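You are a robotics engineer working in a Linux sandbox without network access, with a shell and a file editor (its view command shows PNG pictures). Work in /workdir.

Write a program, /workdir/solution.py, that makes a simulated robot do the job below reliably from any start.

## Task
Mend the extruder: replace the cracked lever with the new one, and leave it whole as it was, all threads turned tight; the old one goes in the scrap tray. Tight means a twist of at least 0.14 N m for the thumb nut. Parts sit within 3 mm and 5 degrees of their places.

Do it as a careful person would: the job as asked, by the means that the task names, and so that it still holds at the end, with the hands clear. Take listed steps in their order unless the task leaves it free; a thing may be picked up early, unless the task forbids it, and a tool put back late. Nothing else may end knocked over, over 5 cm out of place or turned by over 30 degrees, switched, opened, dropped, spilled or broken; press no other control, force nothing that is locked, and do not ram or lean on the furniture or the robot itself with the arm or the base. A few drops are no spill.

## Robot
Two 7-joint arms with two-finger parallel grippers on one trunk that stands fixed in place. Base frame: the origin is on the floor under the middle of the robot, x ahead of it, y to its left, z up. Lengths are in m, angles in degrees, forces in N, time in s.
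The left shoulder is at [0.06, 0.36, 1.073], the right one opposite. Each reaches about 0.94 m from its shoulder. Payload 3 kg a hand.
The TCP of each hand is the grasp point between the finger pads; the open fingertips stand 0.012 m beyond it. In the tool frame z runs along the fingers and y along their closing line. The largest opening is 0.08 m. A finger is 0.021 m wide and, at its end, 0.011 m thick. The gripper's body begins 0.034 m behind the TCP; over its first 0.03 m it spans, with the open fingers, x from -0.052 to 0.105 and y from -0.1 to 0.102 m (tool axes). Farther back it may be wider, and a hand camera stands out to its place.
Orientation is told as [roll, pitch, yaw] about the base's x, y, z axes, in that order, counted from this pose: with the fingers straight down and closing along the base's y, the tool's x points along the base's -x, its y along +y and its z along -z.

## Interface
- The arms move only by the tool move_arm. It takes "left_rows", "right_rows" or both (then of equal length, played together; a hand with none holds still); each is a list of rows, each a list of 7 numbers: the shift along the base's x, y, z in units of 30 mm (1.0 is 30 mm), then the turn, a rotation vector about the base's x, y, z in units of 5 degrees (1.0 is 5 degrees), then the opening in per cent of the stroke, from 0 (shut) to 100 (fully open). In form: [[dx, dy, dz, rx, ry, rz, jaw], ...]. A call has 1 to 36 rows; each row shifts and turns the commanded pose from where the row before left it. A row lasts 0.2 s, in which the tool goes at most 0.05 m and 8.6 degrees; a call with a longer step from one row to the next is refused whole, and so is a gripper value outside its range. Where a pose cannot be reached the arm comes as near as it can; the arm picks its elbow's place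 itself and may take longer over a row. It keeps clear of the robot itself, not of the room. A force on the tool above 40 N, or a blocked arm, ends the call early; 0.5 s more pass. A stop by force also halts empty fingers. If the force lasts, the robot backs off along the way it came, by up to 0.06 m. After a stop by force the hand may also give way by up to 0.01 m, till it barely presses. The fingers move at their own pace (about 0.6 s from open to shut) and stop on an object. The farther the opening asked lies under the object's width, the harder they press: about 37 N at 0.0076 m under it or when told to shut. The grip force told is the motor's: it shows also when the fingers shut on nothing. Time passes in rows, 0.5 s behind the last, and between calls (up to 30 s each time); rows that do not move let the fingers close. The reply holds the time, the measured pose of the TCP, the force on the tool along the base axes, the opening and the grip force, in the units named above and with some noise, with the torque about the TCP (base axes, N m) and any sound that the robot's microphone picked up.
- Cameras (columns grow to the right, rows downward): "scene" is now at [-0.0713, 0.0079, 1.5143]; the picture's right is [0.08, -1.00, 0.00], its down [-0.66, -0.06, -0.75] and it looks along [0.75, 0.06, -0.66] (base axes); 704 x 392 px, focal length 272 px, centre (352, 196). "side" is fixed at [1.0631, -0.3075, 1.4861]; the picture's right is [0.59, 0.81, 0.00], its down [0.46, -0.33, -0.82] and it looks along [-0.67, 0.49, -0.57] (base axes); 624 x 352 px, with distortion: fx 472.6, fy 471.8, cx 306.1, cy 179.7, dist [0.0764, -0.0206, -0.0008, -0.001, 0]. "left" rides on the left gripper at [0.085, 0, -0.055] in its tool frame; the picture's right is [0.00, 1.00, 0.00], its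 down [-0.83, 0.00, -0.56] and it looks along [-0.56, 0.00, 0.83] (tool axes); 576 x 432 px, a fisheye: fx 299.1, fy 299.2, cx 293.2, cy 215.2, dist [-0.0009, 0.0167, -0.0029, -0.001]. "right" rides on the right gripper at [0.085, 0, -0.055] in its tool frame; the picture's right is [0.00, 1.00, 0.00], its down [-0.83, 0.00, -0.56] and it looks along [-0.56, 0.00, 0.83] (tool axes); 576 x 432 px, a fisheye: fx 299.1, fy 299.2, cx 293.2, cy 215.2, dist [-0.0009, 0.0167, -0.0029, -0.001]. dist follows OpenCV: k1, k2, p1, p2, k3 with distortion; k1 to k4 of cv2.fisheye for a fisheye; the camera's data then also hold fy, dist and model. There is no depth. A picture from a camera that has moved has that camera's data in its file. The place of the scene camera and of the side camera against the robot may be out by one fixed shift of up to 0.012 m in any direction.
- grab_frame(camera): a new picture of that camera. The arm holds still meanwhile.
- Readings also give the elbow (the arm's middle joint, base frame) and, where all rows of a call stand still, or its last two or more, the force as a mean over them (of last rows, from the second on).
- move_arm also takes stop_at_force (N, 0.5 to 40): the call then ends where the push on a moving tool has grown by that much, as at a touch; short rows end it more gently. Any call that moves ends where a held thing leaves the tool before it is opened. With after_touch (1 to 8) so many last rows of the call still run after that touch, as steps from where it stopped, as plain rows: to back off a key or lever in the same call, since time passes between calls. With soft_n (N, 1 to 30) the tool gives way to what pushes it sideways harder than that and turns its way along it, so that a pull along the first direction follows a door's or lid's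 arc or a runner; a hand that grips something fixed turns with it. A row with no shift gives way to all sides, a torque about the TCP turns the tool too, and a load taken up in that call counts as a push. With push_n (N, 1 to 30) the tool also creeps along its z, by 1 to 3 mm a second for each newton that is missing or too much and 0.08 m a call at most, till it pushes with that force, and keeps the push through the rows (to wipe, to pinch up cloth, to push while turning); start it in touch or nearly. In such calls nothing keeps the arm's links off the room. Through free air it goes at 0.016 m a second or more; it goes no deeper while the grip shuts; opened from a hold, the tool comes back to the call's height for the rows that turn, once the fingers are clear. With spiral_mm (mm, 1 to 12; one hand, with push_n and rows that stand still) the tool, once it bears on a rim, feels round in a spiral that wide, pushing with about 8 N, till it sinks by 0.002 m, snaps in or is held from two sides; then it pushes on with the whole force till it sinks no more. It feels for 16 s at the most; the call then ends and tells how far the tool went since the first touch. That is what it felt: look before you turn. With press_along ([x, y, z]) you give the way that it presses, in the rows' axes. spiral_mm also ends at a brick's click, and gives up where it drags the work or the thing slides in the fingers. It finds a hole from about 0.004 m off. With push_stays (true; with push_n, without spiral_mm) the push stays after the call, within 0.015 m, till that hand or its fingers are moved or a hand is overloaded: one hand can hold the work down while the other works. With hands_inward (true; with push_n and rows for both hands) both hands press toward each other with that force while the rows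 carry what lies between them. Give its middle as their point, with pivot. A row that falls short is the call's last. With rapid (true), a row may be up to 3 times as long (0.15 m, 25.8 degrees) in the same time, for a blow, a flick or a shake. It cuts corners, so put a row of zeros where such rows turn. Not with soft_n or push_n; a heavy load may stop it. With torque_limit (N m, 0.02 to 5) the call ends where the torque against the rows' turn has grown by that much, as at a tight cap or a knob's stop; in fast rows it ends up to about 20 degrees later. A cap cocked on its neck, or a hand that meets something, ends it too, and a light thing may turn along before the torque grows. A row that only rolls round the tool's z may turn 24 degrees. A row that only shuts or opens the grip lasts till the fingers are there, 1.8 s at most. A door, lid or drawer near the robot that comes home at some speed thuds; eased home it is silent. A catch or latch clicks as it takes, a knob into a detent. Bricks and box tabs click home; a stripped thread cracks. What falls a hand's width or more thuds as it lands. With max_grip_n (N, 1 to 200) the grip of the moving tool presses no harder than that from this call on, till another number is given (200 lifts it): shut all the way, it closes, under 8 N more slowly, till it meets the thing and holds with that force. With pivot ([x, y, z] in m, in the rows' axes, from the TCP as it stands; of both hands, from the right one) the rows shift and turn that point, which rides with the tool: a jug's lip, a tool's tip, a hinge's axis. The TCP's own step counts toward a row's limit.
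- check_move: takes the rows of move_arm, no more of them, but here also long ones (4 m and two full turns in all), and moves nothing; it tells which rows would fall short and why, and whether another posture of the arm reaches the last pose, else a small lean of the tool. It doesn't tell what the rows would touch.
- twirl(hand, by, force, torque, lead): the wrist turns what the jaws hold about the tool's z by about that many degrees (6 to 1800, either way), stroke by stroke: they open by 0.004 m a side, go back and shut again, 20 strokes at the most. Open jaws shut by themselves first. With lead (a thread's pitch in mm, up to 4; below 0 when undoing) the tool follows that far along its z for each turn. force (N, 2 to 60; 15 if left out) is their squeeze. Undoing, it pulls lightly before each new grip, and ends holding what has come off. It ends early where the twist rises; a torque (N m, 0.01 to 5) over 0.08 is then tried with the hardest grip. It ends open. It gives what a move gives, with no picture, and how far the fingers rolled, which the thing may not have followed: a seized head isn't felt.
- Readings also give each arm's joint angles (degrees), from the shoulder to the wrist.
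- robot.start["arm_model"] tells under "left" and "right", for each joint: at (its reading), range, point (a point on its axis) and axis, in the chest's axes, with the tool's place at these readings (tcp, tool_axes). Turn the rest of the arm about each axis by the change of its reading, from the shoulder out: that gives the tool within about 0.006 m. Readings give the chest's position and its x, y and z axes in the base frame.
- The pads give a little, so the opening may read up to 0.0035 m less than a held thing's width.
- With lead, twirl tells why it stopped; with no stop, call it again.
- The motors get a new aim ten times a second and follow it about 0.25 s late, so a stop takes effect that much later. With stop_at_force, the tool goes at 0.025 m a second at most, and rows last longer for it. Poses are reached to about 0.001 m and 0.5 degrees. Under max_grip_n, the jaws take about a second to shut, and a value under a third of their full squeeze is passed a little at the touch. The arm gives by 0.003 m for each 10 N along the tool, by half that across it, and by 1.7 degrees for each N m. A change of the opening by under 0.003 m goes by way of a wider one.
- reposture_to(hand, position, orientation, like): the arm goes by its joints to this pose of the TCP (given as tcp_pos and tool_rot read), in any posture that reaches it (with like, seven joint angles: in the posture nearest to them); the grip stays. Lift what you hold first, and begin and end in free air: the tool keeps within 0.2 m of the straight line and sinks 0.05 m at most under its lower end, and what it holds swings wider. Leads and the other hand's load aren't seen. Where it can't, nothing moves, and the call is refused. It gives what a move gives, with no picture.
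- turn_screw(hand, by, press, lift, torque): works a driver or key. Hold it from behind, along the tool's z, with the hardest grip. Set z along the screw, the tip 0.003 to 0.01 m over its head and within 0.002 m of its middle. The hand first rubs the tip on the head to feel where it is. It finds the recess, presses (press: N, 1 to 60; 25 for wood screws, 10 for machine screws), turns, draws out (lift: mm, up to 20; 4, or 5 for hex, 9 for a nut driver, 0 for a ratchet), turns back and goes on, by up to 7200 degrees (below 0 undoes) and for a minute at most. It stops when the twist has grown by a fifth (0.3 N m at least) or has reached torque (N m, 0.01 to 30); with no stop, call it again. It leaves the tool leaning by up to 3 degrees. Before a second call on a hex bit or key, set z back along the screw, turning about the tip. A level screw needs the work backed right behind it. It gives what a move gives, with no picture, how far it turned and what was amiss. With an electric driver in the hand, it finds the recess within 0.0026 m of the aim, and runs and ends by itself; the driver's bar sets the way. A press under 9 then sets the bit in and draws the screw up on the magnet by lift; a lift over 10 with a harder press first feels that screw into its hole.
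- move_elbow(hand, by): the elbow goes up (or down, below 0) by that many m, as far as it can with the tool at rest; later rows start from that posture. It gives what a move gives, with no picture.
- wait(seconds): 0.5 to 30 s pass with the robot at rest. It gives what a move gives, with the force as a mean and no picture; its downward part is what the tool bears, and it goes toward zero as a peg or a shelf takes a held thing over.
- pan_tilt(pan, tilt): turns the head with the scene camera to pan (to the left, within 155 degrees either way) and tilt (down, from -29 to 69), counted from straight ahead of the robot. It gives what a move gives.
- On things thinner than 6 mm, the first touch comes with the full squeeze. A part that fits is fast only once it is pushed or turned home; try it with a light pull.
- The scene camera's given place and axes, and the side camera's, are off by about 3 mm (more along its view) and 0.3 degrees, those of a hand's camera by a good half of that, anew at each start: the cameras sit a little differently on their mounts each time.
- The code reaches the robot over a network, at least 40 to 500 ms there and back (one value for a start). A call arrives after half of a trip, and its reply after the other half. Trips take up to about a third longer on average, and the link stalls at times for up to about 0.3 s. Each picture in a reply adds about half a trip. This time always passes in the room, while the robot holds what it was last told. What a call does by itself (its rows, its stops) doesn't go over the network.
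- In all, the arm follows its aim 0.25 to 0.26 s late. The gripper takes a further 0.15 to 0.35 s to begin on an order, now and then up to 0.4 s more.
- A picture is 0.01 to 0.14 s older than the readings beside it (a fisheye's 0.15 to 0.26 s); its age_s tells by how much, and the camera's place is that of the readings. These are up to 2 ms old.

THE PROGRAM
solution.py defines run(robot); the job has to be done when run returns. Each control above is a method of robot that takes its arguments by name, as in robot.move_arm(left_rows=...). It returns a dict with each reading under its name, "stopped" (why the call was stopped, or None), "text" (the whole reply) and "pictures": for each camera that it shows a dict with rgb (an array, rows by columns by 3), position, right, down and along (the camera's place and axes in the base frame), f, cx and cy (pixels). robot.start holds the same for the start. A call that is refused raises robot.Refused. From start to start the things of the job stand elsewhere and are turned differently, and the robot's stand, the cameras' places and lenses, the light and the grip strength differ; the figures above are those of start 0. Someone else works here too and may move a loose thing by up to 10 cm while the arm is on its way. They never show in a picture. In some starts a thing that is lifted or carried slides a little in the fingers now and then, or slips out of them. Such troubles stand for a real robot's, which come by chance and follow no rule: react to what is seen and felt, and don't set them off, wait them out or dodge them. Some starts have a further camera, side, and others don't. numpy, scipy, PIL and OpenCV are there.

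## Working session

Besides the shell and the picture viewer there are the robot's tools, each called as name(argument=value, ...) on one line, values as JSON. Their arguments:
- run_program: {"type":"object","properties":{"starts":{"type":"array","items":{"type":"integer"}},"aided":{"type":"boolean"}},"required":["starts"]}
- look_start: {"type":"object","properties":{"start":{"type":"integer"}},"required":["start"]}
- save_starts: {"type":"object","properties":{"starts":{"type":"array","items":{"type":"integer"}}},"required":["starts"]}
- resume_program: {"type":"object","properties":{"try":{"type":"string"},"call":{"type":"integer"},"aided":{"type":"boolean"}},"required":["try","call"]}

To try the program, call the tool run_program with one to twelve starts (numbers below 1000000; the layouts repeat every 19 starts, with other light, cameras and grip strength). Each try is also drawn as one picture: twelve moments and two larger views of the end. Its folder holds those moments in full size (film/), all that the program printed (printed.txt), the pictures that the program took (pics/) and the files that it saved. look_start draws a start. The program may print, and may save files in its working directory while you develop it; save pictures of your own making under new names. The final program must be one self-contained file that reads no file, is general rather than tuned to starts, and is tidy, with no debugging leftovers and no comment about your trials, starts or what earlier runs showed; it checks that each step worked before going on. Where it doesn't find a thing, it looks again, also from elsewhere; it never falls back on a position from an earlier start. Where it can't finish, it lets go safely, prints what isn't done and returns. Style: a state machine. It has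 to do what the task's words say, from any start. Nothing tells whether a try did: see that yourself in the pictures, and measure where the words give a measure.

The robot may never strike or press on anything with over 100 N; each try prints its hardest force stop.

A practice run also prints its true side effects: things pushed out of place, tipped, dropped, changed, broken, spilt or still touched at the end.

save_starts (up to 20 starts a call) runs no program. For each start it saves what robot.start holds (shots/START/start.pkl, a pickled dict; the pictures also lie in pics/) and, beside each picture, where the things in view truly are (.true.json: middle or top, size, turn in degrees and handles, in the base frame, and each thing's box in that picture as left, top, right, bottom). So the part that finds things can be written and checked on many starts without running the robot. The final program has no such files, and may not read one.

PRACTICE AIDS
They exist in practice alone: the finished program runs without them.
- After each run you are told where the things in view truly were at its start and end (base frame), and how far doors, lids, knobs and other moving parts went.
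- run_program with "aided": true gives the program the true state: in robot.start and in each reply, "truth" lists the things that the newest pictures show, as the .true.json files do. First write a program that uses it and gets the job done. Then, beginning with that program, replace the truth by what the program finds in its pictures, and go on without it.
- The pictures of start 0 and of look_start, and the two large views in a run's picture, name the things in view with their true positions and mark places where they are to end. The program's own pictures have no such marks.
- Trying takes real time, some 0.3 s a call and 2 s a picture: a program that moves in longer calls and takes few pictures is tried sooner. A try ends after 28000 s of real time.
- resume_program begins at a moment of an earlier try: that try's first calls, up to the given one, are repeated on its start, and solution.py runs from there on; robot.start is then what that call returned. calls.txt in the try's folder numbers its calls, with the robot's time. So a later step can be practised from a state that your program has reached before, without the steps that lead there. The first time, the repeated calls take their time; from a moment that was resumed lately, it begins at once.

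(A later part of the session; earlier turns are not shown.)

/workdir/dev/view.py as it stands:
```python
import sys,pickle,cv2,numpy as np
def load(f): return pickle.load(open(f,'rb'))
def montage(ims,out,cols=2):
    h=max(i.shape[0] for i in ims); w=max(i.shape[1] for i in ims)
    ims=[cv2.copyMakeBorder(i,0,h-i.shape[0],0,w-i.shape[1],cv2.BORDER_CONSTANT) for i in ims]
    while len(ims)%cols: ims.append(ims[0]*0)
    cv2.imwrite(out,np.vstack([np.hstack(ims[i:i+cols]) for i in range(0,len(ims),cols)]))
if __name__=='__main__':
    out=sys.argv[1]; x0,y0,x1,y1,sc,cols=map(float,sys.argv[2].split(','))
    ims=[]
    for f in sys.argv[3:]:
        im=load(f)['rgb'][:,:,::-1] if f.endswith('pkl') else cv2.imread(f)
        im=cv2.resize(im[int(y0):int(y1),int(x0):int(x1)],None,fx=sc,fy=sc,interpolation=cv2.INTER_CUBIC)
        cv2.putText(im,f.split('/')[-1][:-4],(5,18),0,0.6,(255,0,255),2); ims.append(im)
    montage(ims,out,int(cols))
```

```bash
cd /workdir && cat src/60_worker* src/70_job*
```

```text
# ---------------------------------------------------------------------------
# Looking, taking, putting and turning
# ---------------------------------------------------------------------------

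SURE = 0.58
GUARD, TOUCH = 6.0, 2.0

# The views for calibrating: the wrist's angle, the tool's lean and the cover's distance beyond the TCP.
CLOSE_VIEWS = ((-160, (0, 0, 0), 0.058), (-105, (20, 0, 0), 0.08), (-50, (0, 20, 0), 0.07),
               (5, (-20, 0, 0), 0.08), (55, (0, 0, 0), 0.058))

NUT_GRIP, NUT_OPENING = 14 * MM, 25.5 * MM
LONGEST_STROKE, RUNNING_SQUEEZE = 290, 18
SEATING_TWIST, WANTED_TWIST = 0.1, 0.24


class Worker:
    """The two arms at the bench. One works at a time while the other stands aside."""

    def __init__(self, robot):
        self.arms = [Arm(robot, side) for side in ("left", "right")]
        self.arm = self.bench = None
        self.failures = collections.Counter()

    @property
    def load(self):
        return next((part for part in self.bench.parts if part.arm), None) if self.bench else None

    # -- Getting about --------------------------------------------------------

    def use(self, arm):
        if arm is not self.arm:
            self.rise()
            for other in self.arms:
                if other is not arm:
                    other.park()
            self.arm = arm
        if self.bench and not arm.calibrated:
            self.calibrate()

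    def arm_costs(self, part):
        if self.load:
            return {self.arm: 0}
        return {arm: 0.7 * (arm is not self.arm) + 0.7 * (not arm.calibrated) + self.failures[arm, part]
                for arm in self.arms}

    def clear_height(self, tool):
        """The TCP's height at which a hand so turned passes over the extruder with its load."""
        hanging = apply(tool, corners_of(HAND_BODY + finger_shape(round(self.arm.opening / MM))))
        if self.load:
            hanging = np.vstack([hanging, apply(tool @ self.load.held, corners_of(self.load.shape))])
        return self.bench.level + TRAVEL_HEIGHT + max(0, tool[2, 3] - hanging[:, 2].min() - 0.02)

    def rise(self, height=0):
        if self.arm and self.bench:
            here = self.arm.tool
            missing = max(height, self.clear_height(here)) - here[2, 3]
            if missing > 4 * MM:
                self.arm.go(self.arm.within_reach(raised(here, missing)))

    def travel(self, target):
        """Goes up, across and down to a pose."""
        arm, height = self.arm, self.clear_height(target)
        if apart(arm.tool, target) > 0.012 or angle_between(arm.tool, target) > 12:
            self.rise(height)
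            arm.raise_elbow()
            arm.go(arm.within_reach(raised(target, max(0, height - target[2, 3]))))
            if target[2, 3] >= height:
                return
        arm.go(target, step=0.015)

    def carry(self, part, target):
        """Takes the tool with its load to a pose, no higher than it must go."""
        arm = self.arm
        for _ in range(3):
            arm.raise_elbow()
            arm.follow(Planner(self.bench, part, {}).carrying_path(target))
            if arm.is_at(target):
                return
        raise Setback(f"the {arm.side} arm did not arrive")

    # -- Looking --------------------------------------------------------------

    def viewpoint(self, arm, point, offset, lean=(0, 0, 0), wrist=None):
        """The easiest tool pose that has a point at about this offset from the TCP, and its cost."""
        offsets = np.array(offset) - [(0, 0, 0), (0.06, 0, 0), (0.12, 0, 0)]
        tools = np.array([[flat(*point, yaw) @ FINGERS_DOWN @ pose(turn=lean) @ flat(*-offset)
                           for yaw in range(0, 360, 10)] for offset in offsets])
        costs = arm.strain(tools) + np.abs(arm.posture(tools)[0] - (arm.wrist if wrist is None else wrist)) / 90
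        costs += [[0], [3], [6]]
        return costs.min(), tools.reshape(-1, 4, 4)[costs.argmin()]

    def view(self, point, offset, lean=(0, 0, 0), wrist=None):
        """A picture of a point by the working arm, or None if it can't get there."""
        cost, tool = self.viewpoint(self.arm, point, np.add(offset, (0, 0.07 * bool(self.load), 0)), lean, wrist)
        if cost == np.inf:
            return None
        if not self.load:
            self.arm.opening = STROKE
        self.travel(tool)
        return self.arm.look()

    def view_by_any_arm(self, point, offset, wrist=None):
        costs = self.arm_costs(None)
        self.use(min(costs, key=lambda arm: 3 * costs[arm] + self.viewpoint(arm, point, offset)[0]))
        return self.view(point, offset, wrist=wrist)

    def calibrate(self):
        """Finds the working arm's camera mount, and the extruder's exact place, from views all round it."""
        arm, bench = self.arm, self.bench
        top = apply(bench.extruder, (0, 0, 0.07))
        views = CLOSE_VIEWS if arm.wrist < WRIST_MIDDLE else CLOSE_VIEWS[::-1]
        pictures = [self.view(top, (0.02, 0, distance), lean, wrist) for wrist, lean, distance in views]
        pictures = [picture for picture in pictures if picture]
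        shape = FRAME + [piece.shifted(*part.seat) for part in bench.parts if part.seat for piece in part.shape]
        known = any(other.calibrated for other in self.arms)
        found = calibrate(arm, pictures, shape, bench.extruder, 0.3 if known else 6) if len(pictures) > 2 else NO_FIT
        if found.quality < SURE:
            raise Setback(f"the {arm.side} camera does not show the extruder clearly")
        arm.calibrated = True
        bench.put_extruder(found.place)

    def survey(self):
        """Looks at the bench from three sides for the loose things and for bare wood."""
        bench = self.bench
        pictures = self.views_round(bench.extruder[:3, 3], (-0.02, 0, 0.23), 3)
        for part in bench.parts:
            if part.lost:
                guesses = [place for picture in pictures for place in bench.candidates(part, picture)[:2]]
                self.recognise(part, pictures, guesses)
        for picture in pictures:
            bench.note_wood(picture)

    def recognise(self, part, pictures, guesses, spread=LYING):
        """Takes the best of the guesses as the part's place if the pictures bear it out."""
        fits = best_first((fit(pictures, part.shape, guess, self.bench.scene(part), spread) for guess in guesses), SURE)
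        if fits:
            part.lies_at(fits[0].place, self.bench.seat_at(part, fits[0].place))
        return bool(fits)

    def sight(self, part, picture):
        """Looks for a part where it was, then in all of a close picture. It is lost if it isn't there."""
        if not self.recognise(part, [picture], [part.place]):
            part.lose()
            near = [place for place in self.bench.candidates(part, picture) if apart(place, picture.camera) < 0.17]
            self.recognise(part, [picture], near[:3])
        return not part.lost

    def views_round(self, point, offset, count):
        """Pictures of a point from several sides."""
        wrists = WRIST_MIDDLE + np.linspace(-1, 1, count) * (20 + 30 * count)
        wrists = wrists if self.arm.wrist < WRIST_MIDDLE else wrists[::-1]
        return list(filter(None, [self.view_by_any_arm(point, offset, wrist) for wrist in wrists]))

    def hunt(self, part):
        """Looks for a lost part from place to place and checks each likely one from close by."""
        bench = self.bench
        last = bench.extruder[:3, 3] if part.rest is None else np.r_[part.centre[:2], bench.level]
        around = [apply(bench.extruder, (*spot, 0)) for spot in disc(0, 0, 0.14, 4)]
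        for spot in [last] + sorted(around, key=lambda spot: np.linalg.norm(spot - last)):
            pictures = self.views_round(spot, (0, 0, 0.2), 3)
            suspects = bench.suspects(part, pictures, spot) if pictures else []
            for _ in range(2):
                if suspects:
                    point = apply(suspects[0], part.middle)
                    near = [np.linalg.norm(apply(place, part.middle) - point) < 0.02 for place in suspects]
                    close = self.views_round(point, (0.04, 0, 0.11), 2)
                    if close and self.recognise(part, close, itertools.compress(suspects, near), ASKEW):
                        return
                    suspects = [place for place, checked in zip(suspects, near) if not checked]
        raise Setback(f"the {part.name} is nowhere to be seen")

    def check_hold(self, part):
        """Feels and looks how a part sits in the fingers. Gives the picture."""
        arm = self.arm
        picture = arm.look()
        if not self.holds(part.width):
            raise Setback(f"the {part.name} has slipped out")

        def fitted(slide, spread):
            return fit([picture], part.shape, arm.tool @ slide @ part.held, self.bench.scene(part), spread,
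                       arm.tool, (10, 6, 3, 2, 2))

        best = fitted(np.eye(4), (3, 0.3, 0.5, 0.3, 0.5, 0.5))
        for pitch in (0, 10, -10, 25, -25, 45, -45):
            slid = fitted(pose(turn=(0, pitch, 0)), (4, 0.3, 4, 0.5, 6, 0.7))
            best = slid if slid.quality > best.quality + 0.15 else best
            if best.quality > SURE:
                break
        if best.quality > 0.4:
            part.held = inverse(arm.tool) @ best.place
        return picture

    # -- Taking and putting ---------------------------------------------------

    def holds(self, width):
        return -2.8 * MM < self.arm.gap - width < 1.8 * MM

    def take(self, part, move):
        """Looks at a part from just above and lifts it, unless it no longer lies as planned."""
        self.use(move.arm)
        arm, grip, planned = self.arm, move.grip, part.place
        arm.opening = grip.opening
        self.travel(raised(planned @ grip.tool, HOVER))
        if not self.sight(part, arm.look()):
            raise Setback(f"the {part.name} is not where it was")
        target = part.place @ grip.tool
        if apart(target, planned @ grip.tool) > 6 * MM or angle_between(planned, part.place) > 10:
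            return
        if apart(target, arm.tool) > 1.5 * MM or angle_between(target, arm.tool) > 2:
            arm.go(raised(target, HOVER))
        arm.go(target, step=0.005, stop_at_force=GUARD)
        arm.align((0, 0, 0), target[:3, 3], 0.6 * MM)
        ahead, _, below = apply(inverse(arm.tool), target[:3, 3])
        arm.set_fingers(0)
        if not self.holds(grip.width):
            arm.set_fingers(grip.opening)
            raise Setback(f"the fingers missed the {part.name}")
        seat, part.seat = part.seat, None
        part.arm, part.held, part.width = arm, flat(ahead, 0, below) @ grip.held, grip.width
        if arm.shift(0.02 * UP, step=0.003 if seat else 0.005, stop_at_force=2 * GUARD):
            if self.holds(part.width):
                arm.shift((target[2, 3] - arm.tool[2, 3]) * UP, step=0.002, stop_at_force=GUARD)
                self.let_go(part, part.place, self.bench.seat_at(part, part.place))
            raise Setback(f"the {part.name} did not come up")

    def let_go(self, part, place, seat=None):
        """Opens the fingers and rises to where the camera shows the part well."""
        self.arm.set_fingers(part.width + RELEASE)
        part.lies_at(place, seat)
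        self.arm.shift(HOVER * UP, step=0.008)

    def hover(self, part, place, height):
        """Carries a part to above a place and looks at it there. Gives no picture if it has slid by much."""
        planned = part.held
        self.carry(part, raised(place, height) @ inverse(planned))
        picture = self.check_hold(part)
        slid = np.linalg.norm((inverse(planned) - inverse(part.held))[:3, 3])
        return picture if slid < 2.5 * MM and angle_between(planned, part.held) < 4 else None

    def height_over(self, part, place):
        return (apply(part.place, part.key) - apply(place, part.key))[2]

    def sink(self, part, place, depth=1.2 * MM):
        """Lowers a part till it is that near its place or gets no further. True if it is all but there."""
        before, height, touched = np.inf, self.height_over(part, place), True
        while touched and depth < height < before - 0.7 * MM:
            touched = self.arm.shift(-(height + 2 * MM) * UP, step=1.2 * MM, stop_at_force=TOUCH)
            before, height = height, self.height_over(part, place)
        if not self.holds(part.width):
            raise Setback(f"the {part.name} has slipped out")
        return height < depth + 2.3 * MM

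    def put(self, part, place):
        """Sets a hovering part down and sees that it lies there."""
        arm = self.arm
        arm.play(arm.path_to(raised(place, 5 * MM) @ inverse(part.held), 0.004), stop_at_force=TOUCH)
        if not self.sink(part, place):
            self.check_hold(part)
            if not self.sink(part, place):
                self.bench.rule_out(part.centre)
                raise Setback(f"the {part.name} does not come to rest there")
        self.let_go(part, flat(*(part.place - place)[:2, 3], 0) @ place)
        self.sight(part, arm.look())

    def centre_over(self, part, place):
        """Brings a part to just over its pins."""
        self.arm.go(raised(place, part.entry + 3 * MM) @ inverse(part.held), step=0.004, stop_at_force=GUARD)
        self.arm.align(apply(part.held, part.key), apply(place, part.key), 0.6 * MM)

    def insert(self, part, seat):
        """Feels a hovering part onto its pins, lets go and sees that it sits."""
        arm, place = self.arm, self.bench.seat_place(seat)
        for _ in range(4):
            self.centre_over(part, place)
            if not self.sink(part, place):
                arm.feel_round()
                self.sink(part, place)
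            self.check_hold(part)
            if self.height_over(part, place) < 3.5 * MM:
                self.let_go(part, place, seat)
                if not self.sits(part, [arm.look()]):
                    part.lose()
                    raise Setback(f"the {part.name} is not in its seat")
                return
            arm.shift((part.entry + 4 * MM - self.height_over(part, place)) * UP, step=0.004)
        raise Setback(f"the {part.name} does not go onto its pins")

    def sits(self, part, pictures):
        """True if the pictures show a part in the seat where it should be."""
        found = fit(pictures, part.shape, part.place, self.bench.scene(part), (2, 2, 2, 2, 2, 3))
        return found.quality > SURE - 0.1 and self.bench.seat_at(part, found.place) == part.seat

    # -- Turning nuts ---------------------------------------------------------

    def reach_for_nut(self, nut, way):
        """Brings the open fingers round a nut on its stud, square to its flats and wound up for a stroke."""
        seat = self.bench.seat_place(nut.seat)
        tools = nut.place @ np.array([flat(0, 0, NUT_GRIP, yaw) for yaw in range(0, 360, 36)]) @ FINGERS_DOWN
        costs = self.arm_costs(nut)
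        self.use(min(costs, key=lambda arm: costs[arm] + np.sort(arm.strain(raised(tools, 0.04)))[3]))
< truncated lines 304-307 >
...NG + 2 * MM
        self.travel(raised(tool, 0.018))
        arm.align((0, 0, 0), seat[:3, 3], 1 * MM)
        arm.go(tool, step=0.005, stop_at_force=GUARD)

    def regrip(self, nut, way, squeeze=200, stroke=LONGEST_STROKE):
        """Opens, winds back by whole flats till there is room for a stroke, and grips the nut again."""
        arm = self.arm
        if arm.opening < NUT_OPENING:
            arm.set_fingers(NUT_OPENING)
        flats = min(arm.room(-way) // 36, math.ceil((stroke - arm.room(way)) / 36))
        if flats > 0 and arm.roll(-way * 36 * flats):
            raise Setback(arm.reply["stopped"])
        risen = np.clip(nut.turned / 360 * LEAD, 0, THREAD_LENGTH)
        error = self.bench.seat_place(nut.seat)[:3, 3] + (NUT_GRIP + risen) * UP - arm.tool[:3, 3]
        if np.linalg.norm(error) > 0.8 * MM:
            arm.shift(error)
        arm.set_fingers(0, squeeze)
        if not self.holds(NUT_HANDLES[0].width * MM):
            arm.set_fingers(NUT_OPENING)
            raise Setback("the fingers missed the thumb nut")

    def stroke(self, nut, way, **options):
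        """Turns a nut as far as the wrist goes. True if something stopped it."""
        before = self.arm.wrist
        stopped = self.arm.roll(way * min(self.arm.room(way), LONGEST_STROKE), **options)
        nut.turned += way * abs(self.arm.wrist - before)
        return stopped

    def unscrew(self, nut):
        """Turns a nut under a light pull till it comes off its stud."""
        self.reach_for_nut(nut, 1)
        arm, seat = self.arm, self.bench.seat_place(nut.seat)
        for _ in range(10):
            self.regrip(nut, 1)
            grip_height = arm.tool[2, 3] - seat[2, 3] - min(nut.turned / 360 * LEAD, THREAD_LENGTH)
            arm.shift(1.5 * MM * UP)
            self.stroke(nut, 1, rest=3)
            if not arm.reply["stopped"] and arm.reading("mean force")[2] < -2:
                arm.shift(-0.9 * MM * UP)
            elif not arm.is_held_back():
                break
        else:
            arm.set_fingers(NUT_OPENING)
            raise Setback("the thumb nut does not come off")
        nut.seat, nut.tight, nut.arm, nut.width = None, False, arm, NUT_HANDLES[0].width * MM
        nut.held = inverse(flat(0, 0, grip_height) @ FINGERS_DOWN)

    def start_thread(self, nut, seat):
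        """Turns a hovering nut onto a stud till the thread holds against a pull."""
        arm, axis = self.arm, self.bench.seat_place(seat)[:3, 3]
        for _ in range(4):
            arm.roll(arm.room(1), STEEPEST_TURN, nut.place[:3, 3])
            place = flat(*axis, yaw_of(nut.place))
            self.centre_over(nut, place)
            self.sink(nut, place, THREAD_LENGTH + 1 * MM)
            arm.shift(-0.8 * MM * UP)
            nut.turned = THREAD_LENGTH / LEAD * 360
            self.stroke(nut, -1, step=STEEPEST_TURN, axis=nut.place[:3, 3], torque_limit=2 * SEATING_TWIST)
            if arm.is_held_back() and self.holds(nut.width):
                arm.set_fingers(NUT_OPENING)
                nut.lies_at(flat(*axis, yaw_of(nut.place)), seat)
                return
            self.check_hold(nut)
        raise Setback("the thumb nut does not take its thread")

    def twist_home(self, nut):
        """Turns a nut on in small steps with the hardest grip. True once two steps in a row took enough twist."""
        self.regrip(nut, -1, stroke=90)
        twists = [0]
        while len(twists) < 9:
            self.arm.roll(-7)
            twists.append(self.arm.reading("torque")[2])
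            if np.mean(twists[-2:]) >= WANTED_TWIST and min(twists[-2:]) > SEATING_TWIST:
                return True
        return False

    def tighten(self, nut):
        """Runs a nut down with a light grip till it meets its seat, then twists it home."""
        arm = self.arm
        if apart(arm.tool, nut.place) > 2 * MM or arm.tool[2, 3] - nut.place[2, 3] > 0.02 or arm.tool[2, 2] > -0.9997:
            self.reach_for_nut(nut, -1)
            arm = self.arm
        for _ in range(10):
            self.regrip(nut, -1, RUNNING_SQUEEZE)
            if self.stroke(nut, -1, torque_limit=SEATING_TWIST) and self.twist_home(nut):
                nut.tight, nut.turned = True, 0
                break
        nut.rest = flat(*nut.rest[:3, 3], lean_and_yaw(arm.tool)[1])
        arm.set_fingers(NUT_OPENING)
        arm.shift(HOVER * UP, step=0.008)
        if not nut.tight:
            raise Setback("the thumb nut does not get tight")


# ---------------------------------------------------------------------------
# The job, as a state machine
# ---------------------------------------------------------------------------

class State(enum.Enum):
    FIND_EXTRUDER = "find the extruder"
    SURVEY = "look over the bench"
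    UNDO_NUTS = "undo the thumb nuts"
    LIFT_COVER = "lift off the cover"
    SCRAP_OLD_LEVER = "put the cracked lever in the scrap tray"
    FIT_NEW_LEVER = "fit the new lever"
    FIT_COVER = "refit the cover"
    FIT_NUTS = "tighten the thumb nuts"
    INSPECT = "inspect the work"
    RECOVER = "recover"
    WITHDRAW = "withdraw"
    DONE = "done"


MOST_SETBACKS, MOST_STEPS = 12, 60
NUT_LEAN, DIRECT_ENOUGH = 10, 4.5


class Job:
    """Each state does one checked step and names the next state, which may be itself."""

    def __init__(self, robot):
        self.robot, self.worker = robot, Worker(robot)
        self.bench = self.resumed = self.part = None
        self.setbacks, self.steps = collections.Counter(), collections.Counter()
        self.inspected = False

    def run(self):
        state = State.FIND_EXTRUDER
        while state is not State.DONE:
            self.steps[state] += 1
            try:
                following = getattr(self, state.name.lower())()
            except (Setback, self.robot.Refused) as setback:
                print(f"Setback ({state.value}): {setback}")
                self.setbacks[state] += 1
                self.worker.failures[self.worker.arm, self.part] += 0.5
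                following = State.WITHDRAW if state is State.WITHDRAW else State.RECOVER
                if state is not State.RECOVER:
                    self.resumed = state
            if self.setbacks[following] >= MOST_SETBACKS or self.steps[following] >= MOST_STEPS:
                following = State.DONE if following is State.WITHDRAW else State.WITHDRAW
            if following is not state:
                print(following.value.capitalize())
            state = following
        self.report()

    # -- States ---------------------------------------------------------------

    def find_extruder(self):
        worker = self.worker
        for picture in self.first_pictures():
            place, quality, _ = extruder_in(picture)
            if quality > 0.7:
                self.bench = worker.bench = Bench(place)
                top = raised(place, TRAVEL_HEIGHT) @ FINGERS_DOWN
                worker.use(min(worker.arms, key=lambda arm: arm.posture(top)[1] + worker.failures[arm, None] / 5))
                return State.SURVEY
        raise Setback("the extruder is nowhere to be seen")

    def survey(self):
        self.worker.survey()
        return State.UNDO_NUTS

    def undo_nuts(self):
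        nuts = sorted((nut for nut in self.bench.nuts if not self.bench.is_aside(nut)),
                      key=lambda nut: (not nut.arm, bool(nut.seat)))
        if not nuts:
            return State.LIFT_COVER
        self.part = nut = nuts[0]
        if nut.seat:
            self.worker.unscrew(nut)
        else:
            self.set_aside(nut, self.over_studs(NUT_SEATS[:1]), NUT_LEAN)
        return State.UNDO_NUTS

    def lift_cover(self):
        self.part = cover = self.bench.cover
        if self.bench.is_aside(cover):
            return State.SCRAP_OLD_LEVER
        self.set_aside(cover, [(0, self.bench.seat_place(COVER_SEAT))])
        return State.LIFT_COVER

    def scrap_old_lever(self):
        bench, worker = self.bench, self.worker
        self.part = lever = bench.old_lever
        if bench.in_tray(lever):
            return State.INSPECT if bench.new_lever.seat else State.FIT_NEW_LEVER
        if self.is_known(bench.tray) and self.is_known(lever):
            place = self.bring_towards(lever, bench.places_in_tray())
            picture = place is not None and worker.hover(lever, place, 0.035)
            planned = bench.tray.place
            if picture and worker.sight(bench.tray, picture) and apart(planned, bench.tray.place) < 4 * MM \
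                    and angle_between(planned, bench.tray.place) < 5:
                worker.put(lever, bench.tray.place @ inverse(planned) @ place)
        return State.SCRAP_OLD_LEVER

    def fit_new_lever(self):
        return State.FIT_COVER if self.fit(self.bench.new_lever, LEVER_SEAT) else State.FIT_NEW_LEVER

    def fit_cover(self):
        return State.FIT_NUTS if self.fit(self.bench.cover, COVER_SEAT) else State.FIT_COVER

    def fit_nuts(self):
        bench, worker = self.bench, self.worker
        nuts = sorted((nut for nut in bench.nuts if not nut.tight), key=lambda nut: (not nut.arm, not nut.lost, not nut.seat))
        if not nuts:
            return State.INSPECT
        self.part = nut = nuts[0]
        if nut.seat:
            worker.tighten(nut)
        elif self.is_known(nut):
            seat = next(seat for seat in NUT_SEATS if not bench.in_seat(seat))
            place = self.bring_towards(nut, self.over_studs([seat]), NUT_LEAN)
            if place is not None and worker.hover(nut, place, 0):
                worker.start_thread(nut, seat)
        return State.FIT_NUTS

    def inspect(self):
        bench, worker = self.bench, self.worker
        self.part = None
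        for part in (bench.tray, bench.old_lever):
            if not part.lost:
                picture = worker.view_by_any_arm(bench.tray.centre, (0.03, 0, 0.13))
                part.lost = not (picture and worker.sight(part, picture))
        if not bench.in_tray(bench.old_lever):
            return State.SCRAP_OLD_LEVER
        top = apply(bench.extruder, (0, 0, 0.07))
        pictures = worker.views_round(top, (0.02, 0, 0.06), 2)
        for part in (bench.cover, *bench.nuts):
            if not (pictures and worker.sits(part, pictures)):
                raise Setback(f"the {part.name} is not seen in its seat")
        self.inspected = True
        return State.WITHDRAW

    def recover(self):
        """Notes what has left the fingers and gets the hand into free air."""
        worker = self.worker
        part = worker.load
        if part and not worker.holds(part.width):
            part.lose()
        elif part and worker.arm.is_held_back() and worker.holds(part.width):
            worker.let_go(part, part.place, self.bench.seat_at(part, part.place))
        if worker.arm and worker.bench and not worker.load:
            if worker.arm.opening == 0:
                worker.arm.set_fingers(worker.arm.gap + RELEASE)
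            worker.rise()
        return self.resumed

    def withdraw(self):
        worker = self.worker
        if worker.load and worker.holds(worker.load.width) and self.steps[State.WITHDRAW] < 6:
            self.set_aside(worker.load, None)
            return State.WITHDRAW
        worker.rise()
        if worker.arm:
            worker.arm.park()
        return State.DONE

    # -- Steps that several states share --------------------------------------

    def first_pictures(self):
        """The pictures that there are at the start, then new ones from places in front of the robot."""
        if not self.setbacks[State.FIND_EXTRUDER]:
            yield from (Picture(self.robot.start["pictures"][arm.side], arm) for arm in self.worker.arms)
        self.bench = self.worker.bench = None
        for arm in self.worker.arms:
            self.worker.use(arm)
            for x, y, yaw in ((0.42, -0.25, 0), (0.55, -0.3, 0), (0.45, -0.1, 30), (0.45, -0.1, -40)):
                arm.go(flat(*arm.shoulder + (x, y * arm.sense, 0.14), yaw * arm.sense) @ FINGERS_DOWN)
                yield arm.look()

    def is_known(self, part):
        """True if the part's place is known; else it is looked for."""
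        if part.lost:
            self.worker.hunt(part)
            return False
        return True

    def over_studs(self, seats):
        return [(0, self.bench.seat_place(seat) @ flat(0, 0, 0.02, yaw)) for seat in seats for yaw in range(0, 360, 36)]

    def planner(self, part):
        return Planner(self.bench, part, self.worker.arm_costs(part))

    def carry_out(self, part, move):
        """Takes the part or, if it is in the hand, sets it down as planned."""
        if move is None:
            raise Setback(f"there is no way to move the {part.name}")
        if not part.arm:
            self.worker.take(part, move)
        elif self.worker.hover(part, move.place, 0.025):
            self.worker.put(part, move.place)

    def set_aside(self, part, goals, most_lean=50):
        """One step of moving a part to a free place, if possible one from which it can go on to a goal."""
        if self.is_known(part):
            planner = self.planner(part)
            move = planner.stopover(goals, most_lean)[1] if goals else None
            self.carry_out(part, move or planner.direct(self.bench.free_places(part, planner.arms))[1])

    def bring_towards(self, part, goals, most_lean=50):
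        """One step towards a goal. Gives the goal once the part is in the hand and can go right there."""
        planner = self.planner(part)
        cost, move = planner.direct(goals, most_lean=most_lean)
        if part.arm and move:
            return move.place
        if cost > DIRECT_ENOUGH:
            detour, stopover = planner.stopover(goals, most_lean)
            move = stopover if detour < cost else move
        if move:
            self.carry_out(part, move)
        else:
            self.set_aside(part, None)
        return None

    def fit(self, part, seat):
        """One step of fitting a part. True once it sits."""
        self.part = part
        if not part.seat and self.is_known(part):
            place = self.bring_towards(part, [(0, self.bench.seat_place(seat))])
            if place is not None and self.worker.hover(part, place, part.entry + 0.012):
                self.worker.insert(part, seat)
        return bool(part.seat)

    def report(self):
        bench = self.bench
        undone = [state.value for state, done in (
            (State.SCRAP_OLD_LEVER, bench and bench.in_tray(bench.old_lever)),
            (State.FIT_NEW_LEVER, bench and bench.new_lever.seat),
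            (State.FIT_COVER, bench and bench.new_lever.seat and bench.cover.seat),
            (State.FIT_NUTS, bench and all(nut.tight for nut in bench.nuts)),
            (State.INSPECT, self.inspected)) if not done]
        print("Not done: " + "; ".join(undone) if undone else "The extruder is mended.")


def run(robot):
    Job(robot).run()
```

```bash
cd /workdir && cat dev/hooks.py dev/slip.py dev/lib.py dev/ed.py dev/t15.py; ls dev runs | head -150
```

```text
# ===== practice-only logging =====
import pickle as _pickle, sys as _sys, time as _time
np.set_printoptions(precision=2, suppress=True, linewidth=200)
_trace = open('trace.txt', 'w') if __name__ != '__main__' else None
_print = print
def _say(*a):
    _print(*a, file=_trace); _trace.flush()
def print(*a):
    _say(*a)
    if _sys._getframe(1).f_code.co_name in ('run', 'report') and not str(a[0])[:1] == '#' and str(a[0]).startswith(('Setback', 'Not', 'The ', 'TIME')) and not a[0].endswith('inj'): _print(str(a[0])[:110])
_NAMES = ('thumb nut', 'extruder cover', 'new lever', 'cracked lever', 'scrap tray')
def _six(T): return np.r_[T[:3, 3] * 1000, Rotation.from_matrix(T[:3, :3]).as_rotvec(degrees=True)]
def _stack(skip=2, n=3):
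    f, out = _sys._getframe(skip), []
    while f and len(out) < n:
        if f.f_code.co_name not in ('play', '<listcomp>', '<genexpr>', 'call', '<lambda>', 'fitted', 'follow', '_slipping', 'best_first', '_hunt_once'): out.append(f.f_code.co_name)
        f = f.f_back
    return '<'.join(out)
class _Cap(BaseException): pass
class _Proxy:
    def __init__(s, robot, record=True):
        s.robot, s.start, s.Refused, s.n, s.truth = robot, robot.start, robot.Refused, 0, {}
        s.side = 'left'; s.file = open('log.pkl', 'wb') if record else None
        s.save(('start', None, robot.start))
    def save(s, entry):
        if s.file:
            name, k, r = entry
            if isinstance(r, dict) and r.get('pictures'):
                r = dict(r); r['pictures'] = {c: {**p, 'rgb': cv2.imencode('.png', np.ascontiguousarray(p['rgb']))[1]} for c, p in r['pictures'].items()}
            _pickle.dump((name, k, r), s.file); s.file.flush()
    def __getattr__(s, name):
        def call(**k):
            s.n += 1
            try: r = getattr(s.robot, name)(**k)
            except s.Refused as e:
                s.save((name, k, 'REFUSED ' + str(e))); print(f'#{s.n} REFUSED', name, _stack(), e); raise
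            s.save((name, k, r))
            if r.get('time_s', 0) > 2200: raise _Cap()
            side = k.get('hand') or k.get('camera') or ('left' if 'left_rows' in k else 'right' if 'right_rows' in k else getattr(s, 'side', 'left'))
            s.side = side
            o = f'#{s.n} {r.get("time_s", "")} {side[0].upper()} {_stack()}'
            if name == 'move_arm':
                rows = np.array(k[side + '_rows']); o += f' n{len(rows)} d{rows[:, :3].sum(0) * 30} r{rows[:, 5].sum() * 5:.0f}'
            if side + '_tcp_pos' in r and (name != 'wait' or 'twist' in o):
                g = lambda q: r.get(side + '_' + q)
                o += f' | {np.array(g("tcp_pos")) * 1000} {g("tool_rot")} F{g("mean force") or g("wrist_force")} T{g("torque")[2]} g{g("finger_gap") * 1000:.1f}/{g("gripper_force"):.0f} j3 {g("joint angles")[2]:.0f} j7 {g("joint angles")[6]:.0f}'
            if r.get('stopped'): o += ' STOP ' + r['stopped'][:110]
            o += ''.join(' !' + l[:200] for l in r.get('text', '').split('\n') if 'reach' in l or 'sound' in l or 'heard' in l)
            for t in r.get('truth') or []:
                if t['name'] in _NAMES and 'centre' in t:
                    v = (tuple(t['centre']), t['yaw'], t['tilt']); key = (t['name'], v)
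                    if key not in s.truth and (name == 'grab_frame' or r.get('stopped')): o += f'\n      TRUE {t["name"]} {v}'; s.truth[key] = 1
            if name != 'wait' or 'twist' in o: print(o)
            return r
        return call
_fit, _calibrate, _direct, _stop = fit, calibrate, Planner.direct, Planner.stopover
def fit(pictures, shape, guess, scene, spread, axes=None, reaches=(8, 4, 2, 2)):
    F = _fit(pictures, shape, guess, scene, spread, axes, reaches); place, q, ev = F; who = _stack()
    if not who.startswith(('extruder_in', 'candidates', 'suspects')):
        A = flat(*apply(guess, middle_of(shape))) if axes is None else axes
        print(f'   fit {who} {shape[0].colour} q {q:.2f} e {ev:.1f} at {apply(place, middle_of(shape)) * 1000} yaw {yaw_of(place):.1f} lean {lean_of(place):.1f} moved {_six(inverse(A) @ place @ inverse(guess) @ A)}')
    return F
def calibrate(arm, pictures, shape, guess, spread):
    F = _calibrate(arm, pictures, shape, guess, spread); place, q, _ = F
    print(f'   calibrated {arm.side} q {q:.2f} mount {_six(arm.mount)} extruder {_six(place)} from {_six(guess)}'); return F
def _told(f):
    def g(self, *a, **k):
        t = _time.process_time(); c, m = f(self, *a, **k)
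        if _sys._getframe(1).f_code.co_name != 'stopover':
            if m: T = inverse(m.grip.held); l, y = lean_and_yaw(T)
            print(f'   plan {f.__name__} {self.part.name} {_time.process_time() - t:.1f}s cost {c:.1f}', m and f'{m.arm.side} grip {T[:3, 3] * 1000} lean {l} yaw {y:.0f} -> uv {apply(inverse(self.bench.extruder) @ m.place, self.part.middle) * 1000} {wrap(yaw_of(m.place) - yaw_of(self.bench.extruder)):.0f}')
        return c, m
    return g
Planner.direct, Planner.stopover = _told(_direct), _told(_stop)
_run = run
def run(robot):
    try: _run(_Proxy(robot))
    except _Cap: print('TIME CAP')
    for _ in range(1): print('.')

# ===== practice-only: lets go of the load now and then, to test the recovery =====
import random as _random
_RATE, _MOST = 0.45, 6
_job_init = Job.__init__
def _init(self, robot):
    global _JOB; _JOB = self; _job_init(self, robot); _random.seed(str(robot.start['left_tcp_pos']) + str(robot.start['pictures']['left']['rgb'].sum()))
Job.__init__ = _init
_follow, _count = Arm.follow, [0]
def _slipping(self, poses, **options):
    part = _JOB.worker.load
    if _sys._getframe(1).f_code.co_name == 'carry' and _count[0] < _MOST and _random.random() < _RATE:
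        _count[0] += 1
        high = [i for i, T in enumerate(poses) if (T @ part.held)[2, 3] > _JOB.bench.level + 0.05]
        k = _random.choice(high or [0]); poses = list(poses) + [poses[-1]] * 5
        if k > 30: self.play(poses[:k - 9]); poses = poses[k - 10:]; k = 10
        rows = [np.r_[(e - s)[:3, 3] / ROW_SHIFT, turn_between(s, e) / ROW_TURN, 0 if i < k - 1 else 100 * (part.width + 0.001) / STROKE].tolist() for i, (s, e) in enumerate(zip(poses[:k + 4], poses[1:k + 5]))]
        at = poses[k + 1] @ part.held; uv = apply(inverse(_JOB.bench.extruder) @ at, part.middle) * 1000
        _print(f'DROP #{self.robot.n + 1} {part.name} uv {uv.round()}'); _say(f'DROP {part.name} uv {uv.round()}')
        self.reply = self.robot.move_arm(**{self.side + '_rows': rows})
        self.shift(np.zeros(3))
        if not _JOB.worker.holds(part.width): raise Setback('inj')
        raise Setback('injected, but still held')
    return _follow(self, poses, **options)
Arm.follow = _slipping
MOST_SETBACKS = 7
_hunt = Worker.hunt
def _hunt_once(self, part):
    try: _hunt(self, part)
    except Setback as e:
        if 'nowhere' in str(e): _print('NOT FOUND', part.name); raise _Cap()
        raise
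    uv = apply(inverse(self.bench.extruder) @ part.place, part.middle) * 1000
    _print(f'  found #{self.arm.robot.n} uv {uv.round()} lean {lean_of(part.place):.0f}', part.seat or '')
Worker.hunt = _hunt_once
import glob,pickle,sys,os
sys.path.insert(0,'/workdir/dev')
for f in sorted(glob.glob('/workdir/src/*.py')):
    exec(compile(open(f).read(),f,'exec'))
from view import load,montage
np.set_printoptions(precision=3,suppress=True,linewidth=170)
class FakeArm:
    def __init__(s): s.mount=np.eye(4); s.woods=[]
CAM_IN_TOOL=np.eye(4); CAM_IN_TOOL[:3]=np.c_[[0,1,0],[-0.8268,0,-0.5625],[-0.5625,0,0.8268],[0.085,0,-0.055]]
CAM_IN_TOOL[:3,:3]=Rotation.from_matrix(CAM_IN_TOOL[:3,:3]).as_matrix()
def pic(f,arm):
    d=load(f); T=np.eye(4); T[:3,:3]=d['R']; T[:3,3]=d['tcp']; arm.tool=T; arm.gap=d.get('gap',0.08)
    p=Picture(d,arm); p.name=os.path.basename(f)[:-4]; return p
def draw(p,items,scene,reach=3,sc=3,crop=True):
    im=cv2.resize(p.rgb[:,:,::-1].astype(np.uint8),None,fx=sc,fy=sc,interpolation=cv2.INTER_CUBIC); allp=[]
    def px(r): return (p.pixels(r)+0.5)*sc-0.5
    for shape,place in items:
        for piece,h,pts,rays,ac in visible_edges(p,shape,place,scene):
            for q in px(rays): cv2.circle(im,tuple(np.round(q*4).astype(int)),4,(255,0,0),-1,cv2.LINE_AA,2); allp.append(q)
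        ed=measure_edges(p,shape,place,scene,reach); pts,pl=ed[:2]; v=inverse(p.camera)@place
        r=unit(apply(v,pts)); m=misses(v,ed)
        for q,e in zip(px(r-(m*PIXEL)[:,None]*pl),m): cv2.circle(im,tuple(np.round(q*4).astype(int)),4,(255,0,255) if abs(e)<1 else (0,0,255),-1,cv2.LINE_AA,2)
    if crop and allp:
        a=np.maximum(np.min(allp,0)-15*sc,0).astype(int); b=(np.max(allp,0)+15*sc).astype(int); im=im[a[1]:b[1],a[0]:b[0]].copy()
    cv2.putText(im,getattr(p,'name',''),(5,18),0,0.6,(255,0,255),2)
    return im
def rect(p,place,z,x0,x1,y0,y1,res=0.125):
    u,v=np.meshgrid(np.arange(x0,x1,res),np.arange(y1,y0,-res))
    return p.sample(p.rgb,apply(inverse(p.camera)@place,np.stack([u,v,u*0+z],-1)*MM))
def gridded(im,x0,x1,y0,y1,res=0.125,step=5,tag=''):
    im=np.ascontiguousarray(np.clip(im,0,255).astype(np.uint8)[:,:,::-1])
    for x in range(int(math.ceil(x0/step))*step,int(x1),step):
        for y in range(int(math.ceil(y0/step))*step,int(y1),step):
            cv2.drawMarker(im,(int(round((x-x0)/res)),int(round((y1-y)/res))),(255,0,255),cv2.MARKER_CROSS,5 if x%10 or y%10 else 9,1)
            if x==int(math.ceil(x0/step))*step and y%10==0: cv2.putText(im,str(y),(0,int((y1-y)/res)-3),0,0.45,(255,255,0),1)
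        if x%10==0: cv2.putText(im,str(x),(int((x-x0)/res)-8,12),0,0.45,(255,255,0),1)
    cv2.putText(im,tag,(30,32),0,0.6,(255,0,255),2)
    return im
def run8():
    arm=FakeArm(); arm.mount=pose(np.array([0.68,1.58,-0.36])*MM,[0.07,-0.063,0.065]); E=flat(0.6664,0.0834,0.9,-135)@flat(0.00022,-0.00034,0.0002,-0.1)
    return arm,E,lambda *ns:[pic(glob.glob(f'runs/008_start0/g_{n:02d}*.pkl')[0],arm) for n in ns]

def stats(P,items,scene):
    S=collections.defaultdict(list)
    for p in P:
        for k,(s,pl) in enumerate(items):
            for j,piece in enumerate(s):
                ed=measure_edges(p,[piece],pl,scene,3); a=ed.points; v=inverse(p.camera)@pl; m=misses(v,ed)
                for q,e,d in zip(a,m,np.linalg.norm(apply(v,a),axis=1)):
                    h=[i for i,(x,y,r) in enumerate(piece.holes) if abs(np.hypot(q[0]-x,q[1]-y)-r)<1e-5]
                    S[(k,j,'hole%d'%h[0] if h else 'top' if q[2]>piece.z1-1e-6 else 'bot' if q[2]<piece.z0+1e-6 else 'vert')].append((e,e*PIXEL*d*1000))
    for k in sorted(S): print('  ',k,len(S[k]),'px %.2f +- %.2f  mm %.2f'%(np.median(S[k],0)[0],np.std(S[k],0)[0],np.median(S[k],0)[1]))
def six(T): return np.r_[T[:3,3]*1000,Rotation.from_matrix(T[:3,:3]).as_rotvec(degrees=True)].round(2)

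import re
class Log:
    """log.pkl of a run: .entries[n] = (name, kwargs, reply); .pic(n) Picture with calibrated mount; .truth(n)"""
    def __init__(s, folder):
        folder=sorted(glob.glob(f'/workdir/runs/{folder}*'))[0]; s.folder=folder
        s.entries=[]; f=open(folder+'/log.pkl','rb')
        try:
            while True: s.entries.append(pickle.load(f))
        except Exception: pass
        s.mount={}; s.E=None; s.woods={}
        for l in open(folder+('/trace.txt' if os.path.exists(folder+'/trace.txt') else '/printed.txt')):
            m=re.match(r'\s+calibrated (\w+) q \S+ mount \[(.*?)\] extruder \[(.*?)\]',l)
            if m:
                a,b=(np.array(m.group(k).split(),float) for k in (2,3)); s.mount[m.group(1)]=pose(a[:3]*MM,a[3:]); s.E=pose(b[:3]*MM,b[3:])
        s.frames=[n for n,e in enumerate(s.entries) if e[0]=='grab_frame' and isinstance(e[2],dict)]
    def reply(s,n):
        while not (isinstance(s.entries[n][2],dict) and 'left_tcp_pos' in s.entries[n][2]): n-=1
        return s.entries[n][2]
    def pic(s,n):
        side=s.entries[n][1]['camera']; d=dict(s.entries[n][2]['pictures'][side]); d['rgb']=cv2.imdecode(d['rgb'],1)
        a=Arm.__new__(Arm); a.side=side; a.reply=s.reply(n); a.mount=s.mount.get(side,np.eye(4)); a.woods=s.woods.setdefault(side,[])
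        p=Picture(d,a); p.name=f'{os.path.basename(s.folder)} #{n}'; return p
    def truth(s,n): return s.entries[n][2].get('truth') or []
def sub(f,a,b,n=1):
    import glob
    f=f if '/' in f else glob.glob(f'/workdir/src/{f}*')[0]
    s=open(f).read(); assert s.count(a)>=1,(f,a); assert n==0 or s.count(a)==1,('many',f,a); open(f,'w').write(s.replace(a,b))
def between(f,a,b,new):
    import glob
    f=f if '/' in f else glob.glob(f'/workdir/src/{f}*')[0]
    s=open(f).read(); i=s.index(a); j=s.index(b,i) if b else len(s); open(f,'w').write(s[:i]+new+s[j:])
# offline: the search after each injected drop.  usage: t15.py run [call]
import sys; sys.path.insert(0,'dev')
from lib import *
import time
def search(L,frames,which,keep):
    P={n:L.pic(n) for n in L.frames if n<=frames[-1]}
    b=Bench(L.E)
    part=dict(nut=b.nuts[0],cover=b.cover,old=b.old_lever,new=b.new_lever)[which]
    for k,q in zip('nNcol',b.parts):
        if k not in keep and q.rest is not None: q.lose()
    part.rest=None
    ps=[P[n] for n in frames]; floor=np.r_[np.mean([p.tool[:2,3] for p in ps],0),b.level]
    t=time.time(); print('lumps',[(apply(inverse(L.E),m)*1000).round() for m in lumps(ps,part.colour,floor,part.area*.02,b.scene(part))],round(time.time()-t,1))
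    S=b.suspects(part,ps,floor); print('%.1fs'%(time.time()-t))
    for pl in S[:4]:
        f=fit(ps,part.shape,pl,b.scene(part),ASKEW); print('  ',(apply(pl,part.middle)*1000).round(1),'yaw %.0f lean %.0f q %.2f e %.1f'%(yaw_of(pl),lean_of(pl),f.quality,f.evidence))
    return b,part,ps,S
if __name__=='__main__':
    L=Log('018_start39'); search(L,[130,151,188],'nut','co')
    print([n for n in L.frames if 316<n<335])
dev:
base.py
base2.py
build.sh
chroma.py
col.py
e1.py
e2.py
e3.py
e4.py
e5.py
e6.py
e7.py
e8.py
e9.py
ed.py
geo.py
hooks.py
lay.py
lib.py
slip.py
t1.py
t10.py
t11.py
t12.py
t13.py
t14.py
t15.py
t2.py
t3.py
t4.py
t5.py
t6.py
t7.py
t8.py
t9.py
view.py

runs:
002_start2
003_start2
004_start2
005_start2
006_start0
007_start0
008_start0
009_start0
010_start0
011_start0
012_start15
012_start3
012_start7
013_start0
013_start1
013_start10
013_start11
013_start12
013_start13
013_start17
013_start2
013_start4
013_start6
013_start8
013_start9
014_start5
015_start21
015_start23
015_start24
015_start27
015_start28
015_start29
015_start30
015_start32
015_start33
015_start35
015_start36
015_start37
016_start33
017_start33
018_start38
018_start39
018_start40
018_start42
019_start41
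019_start43
019_start44
019_start45
019_start46
019_start47
019_start48
019_start49
```

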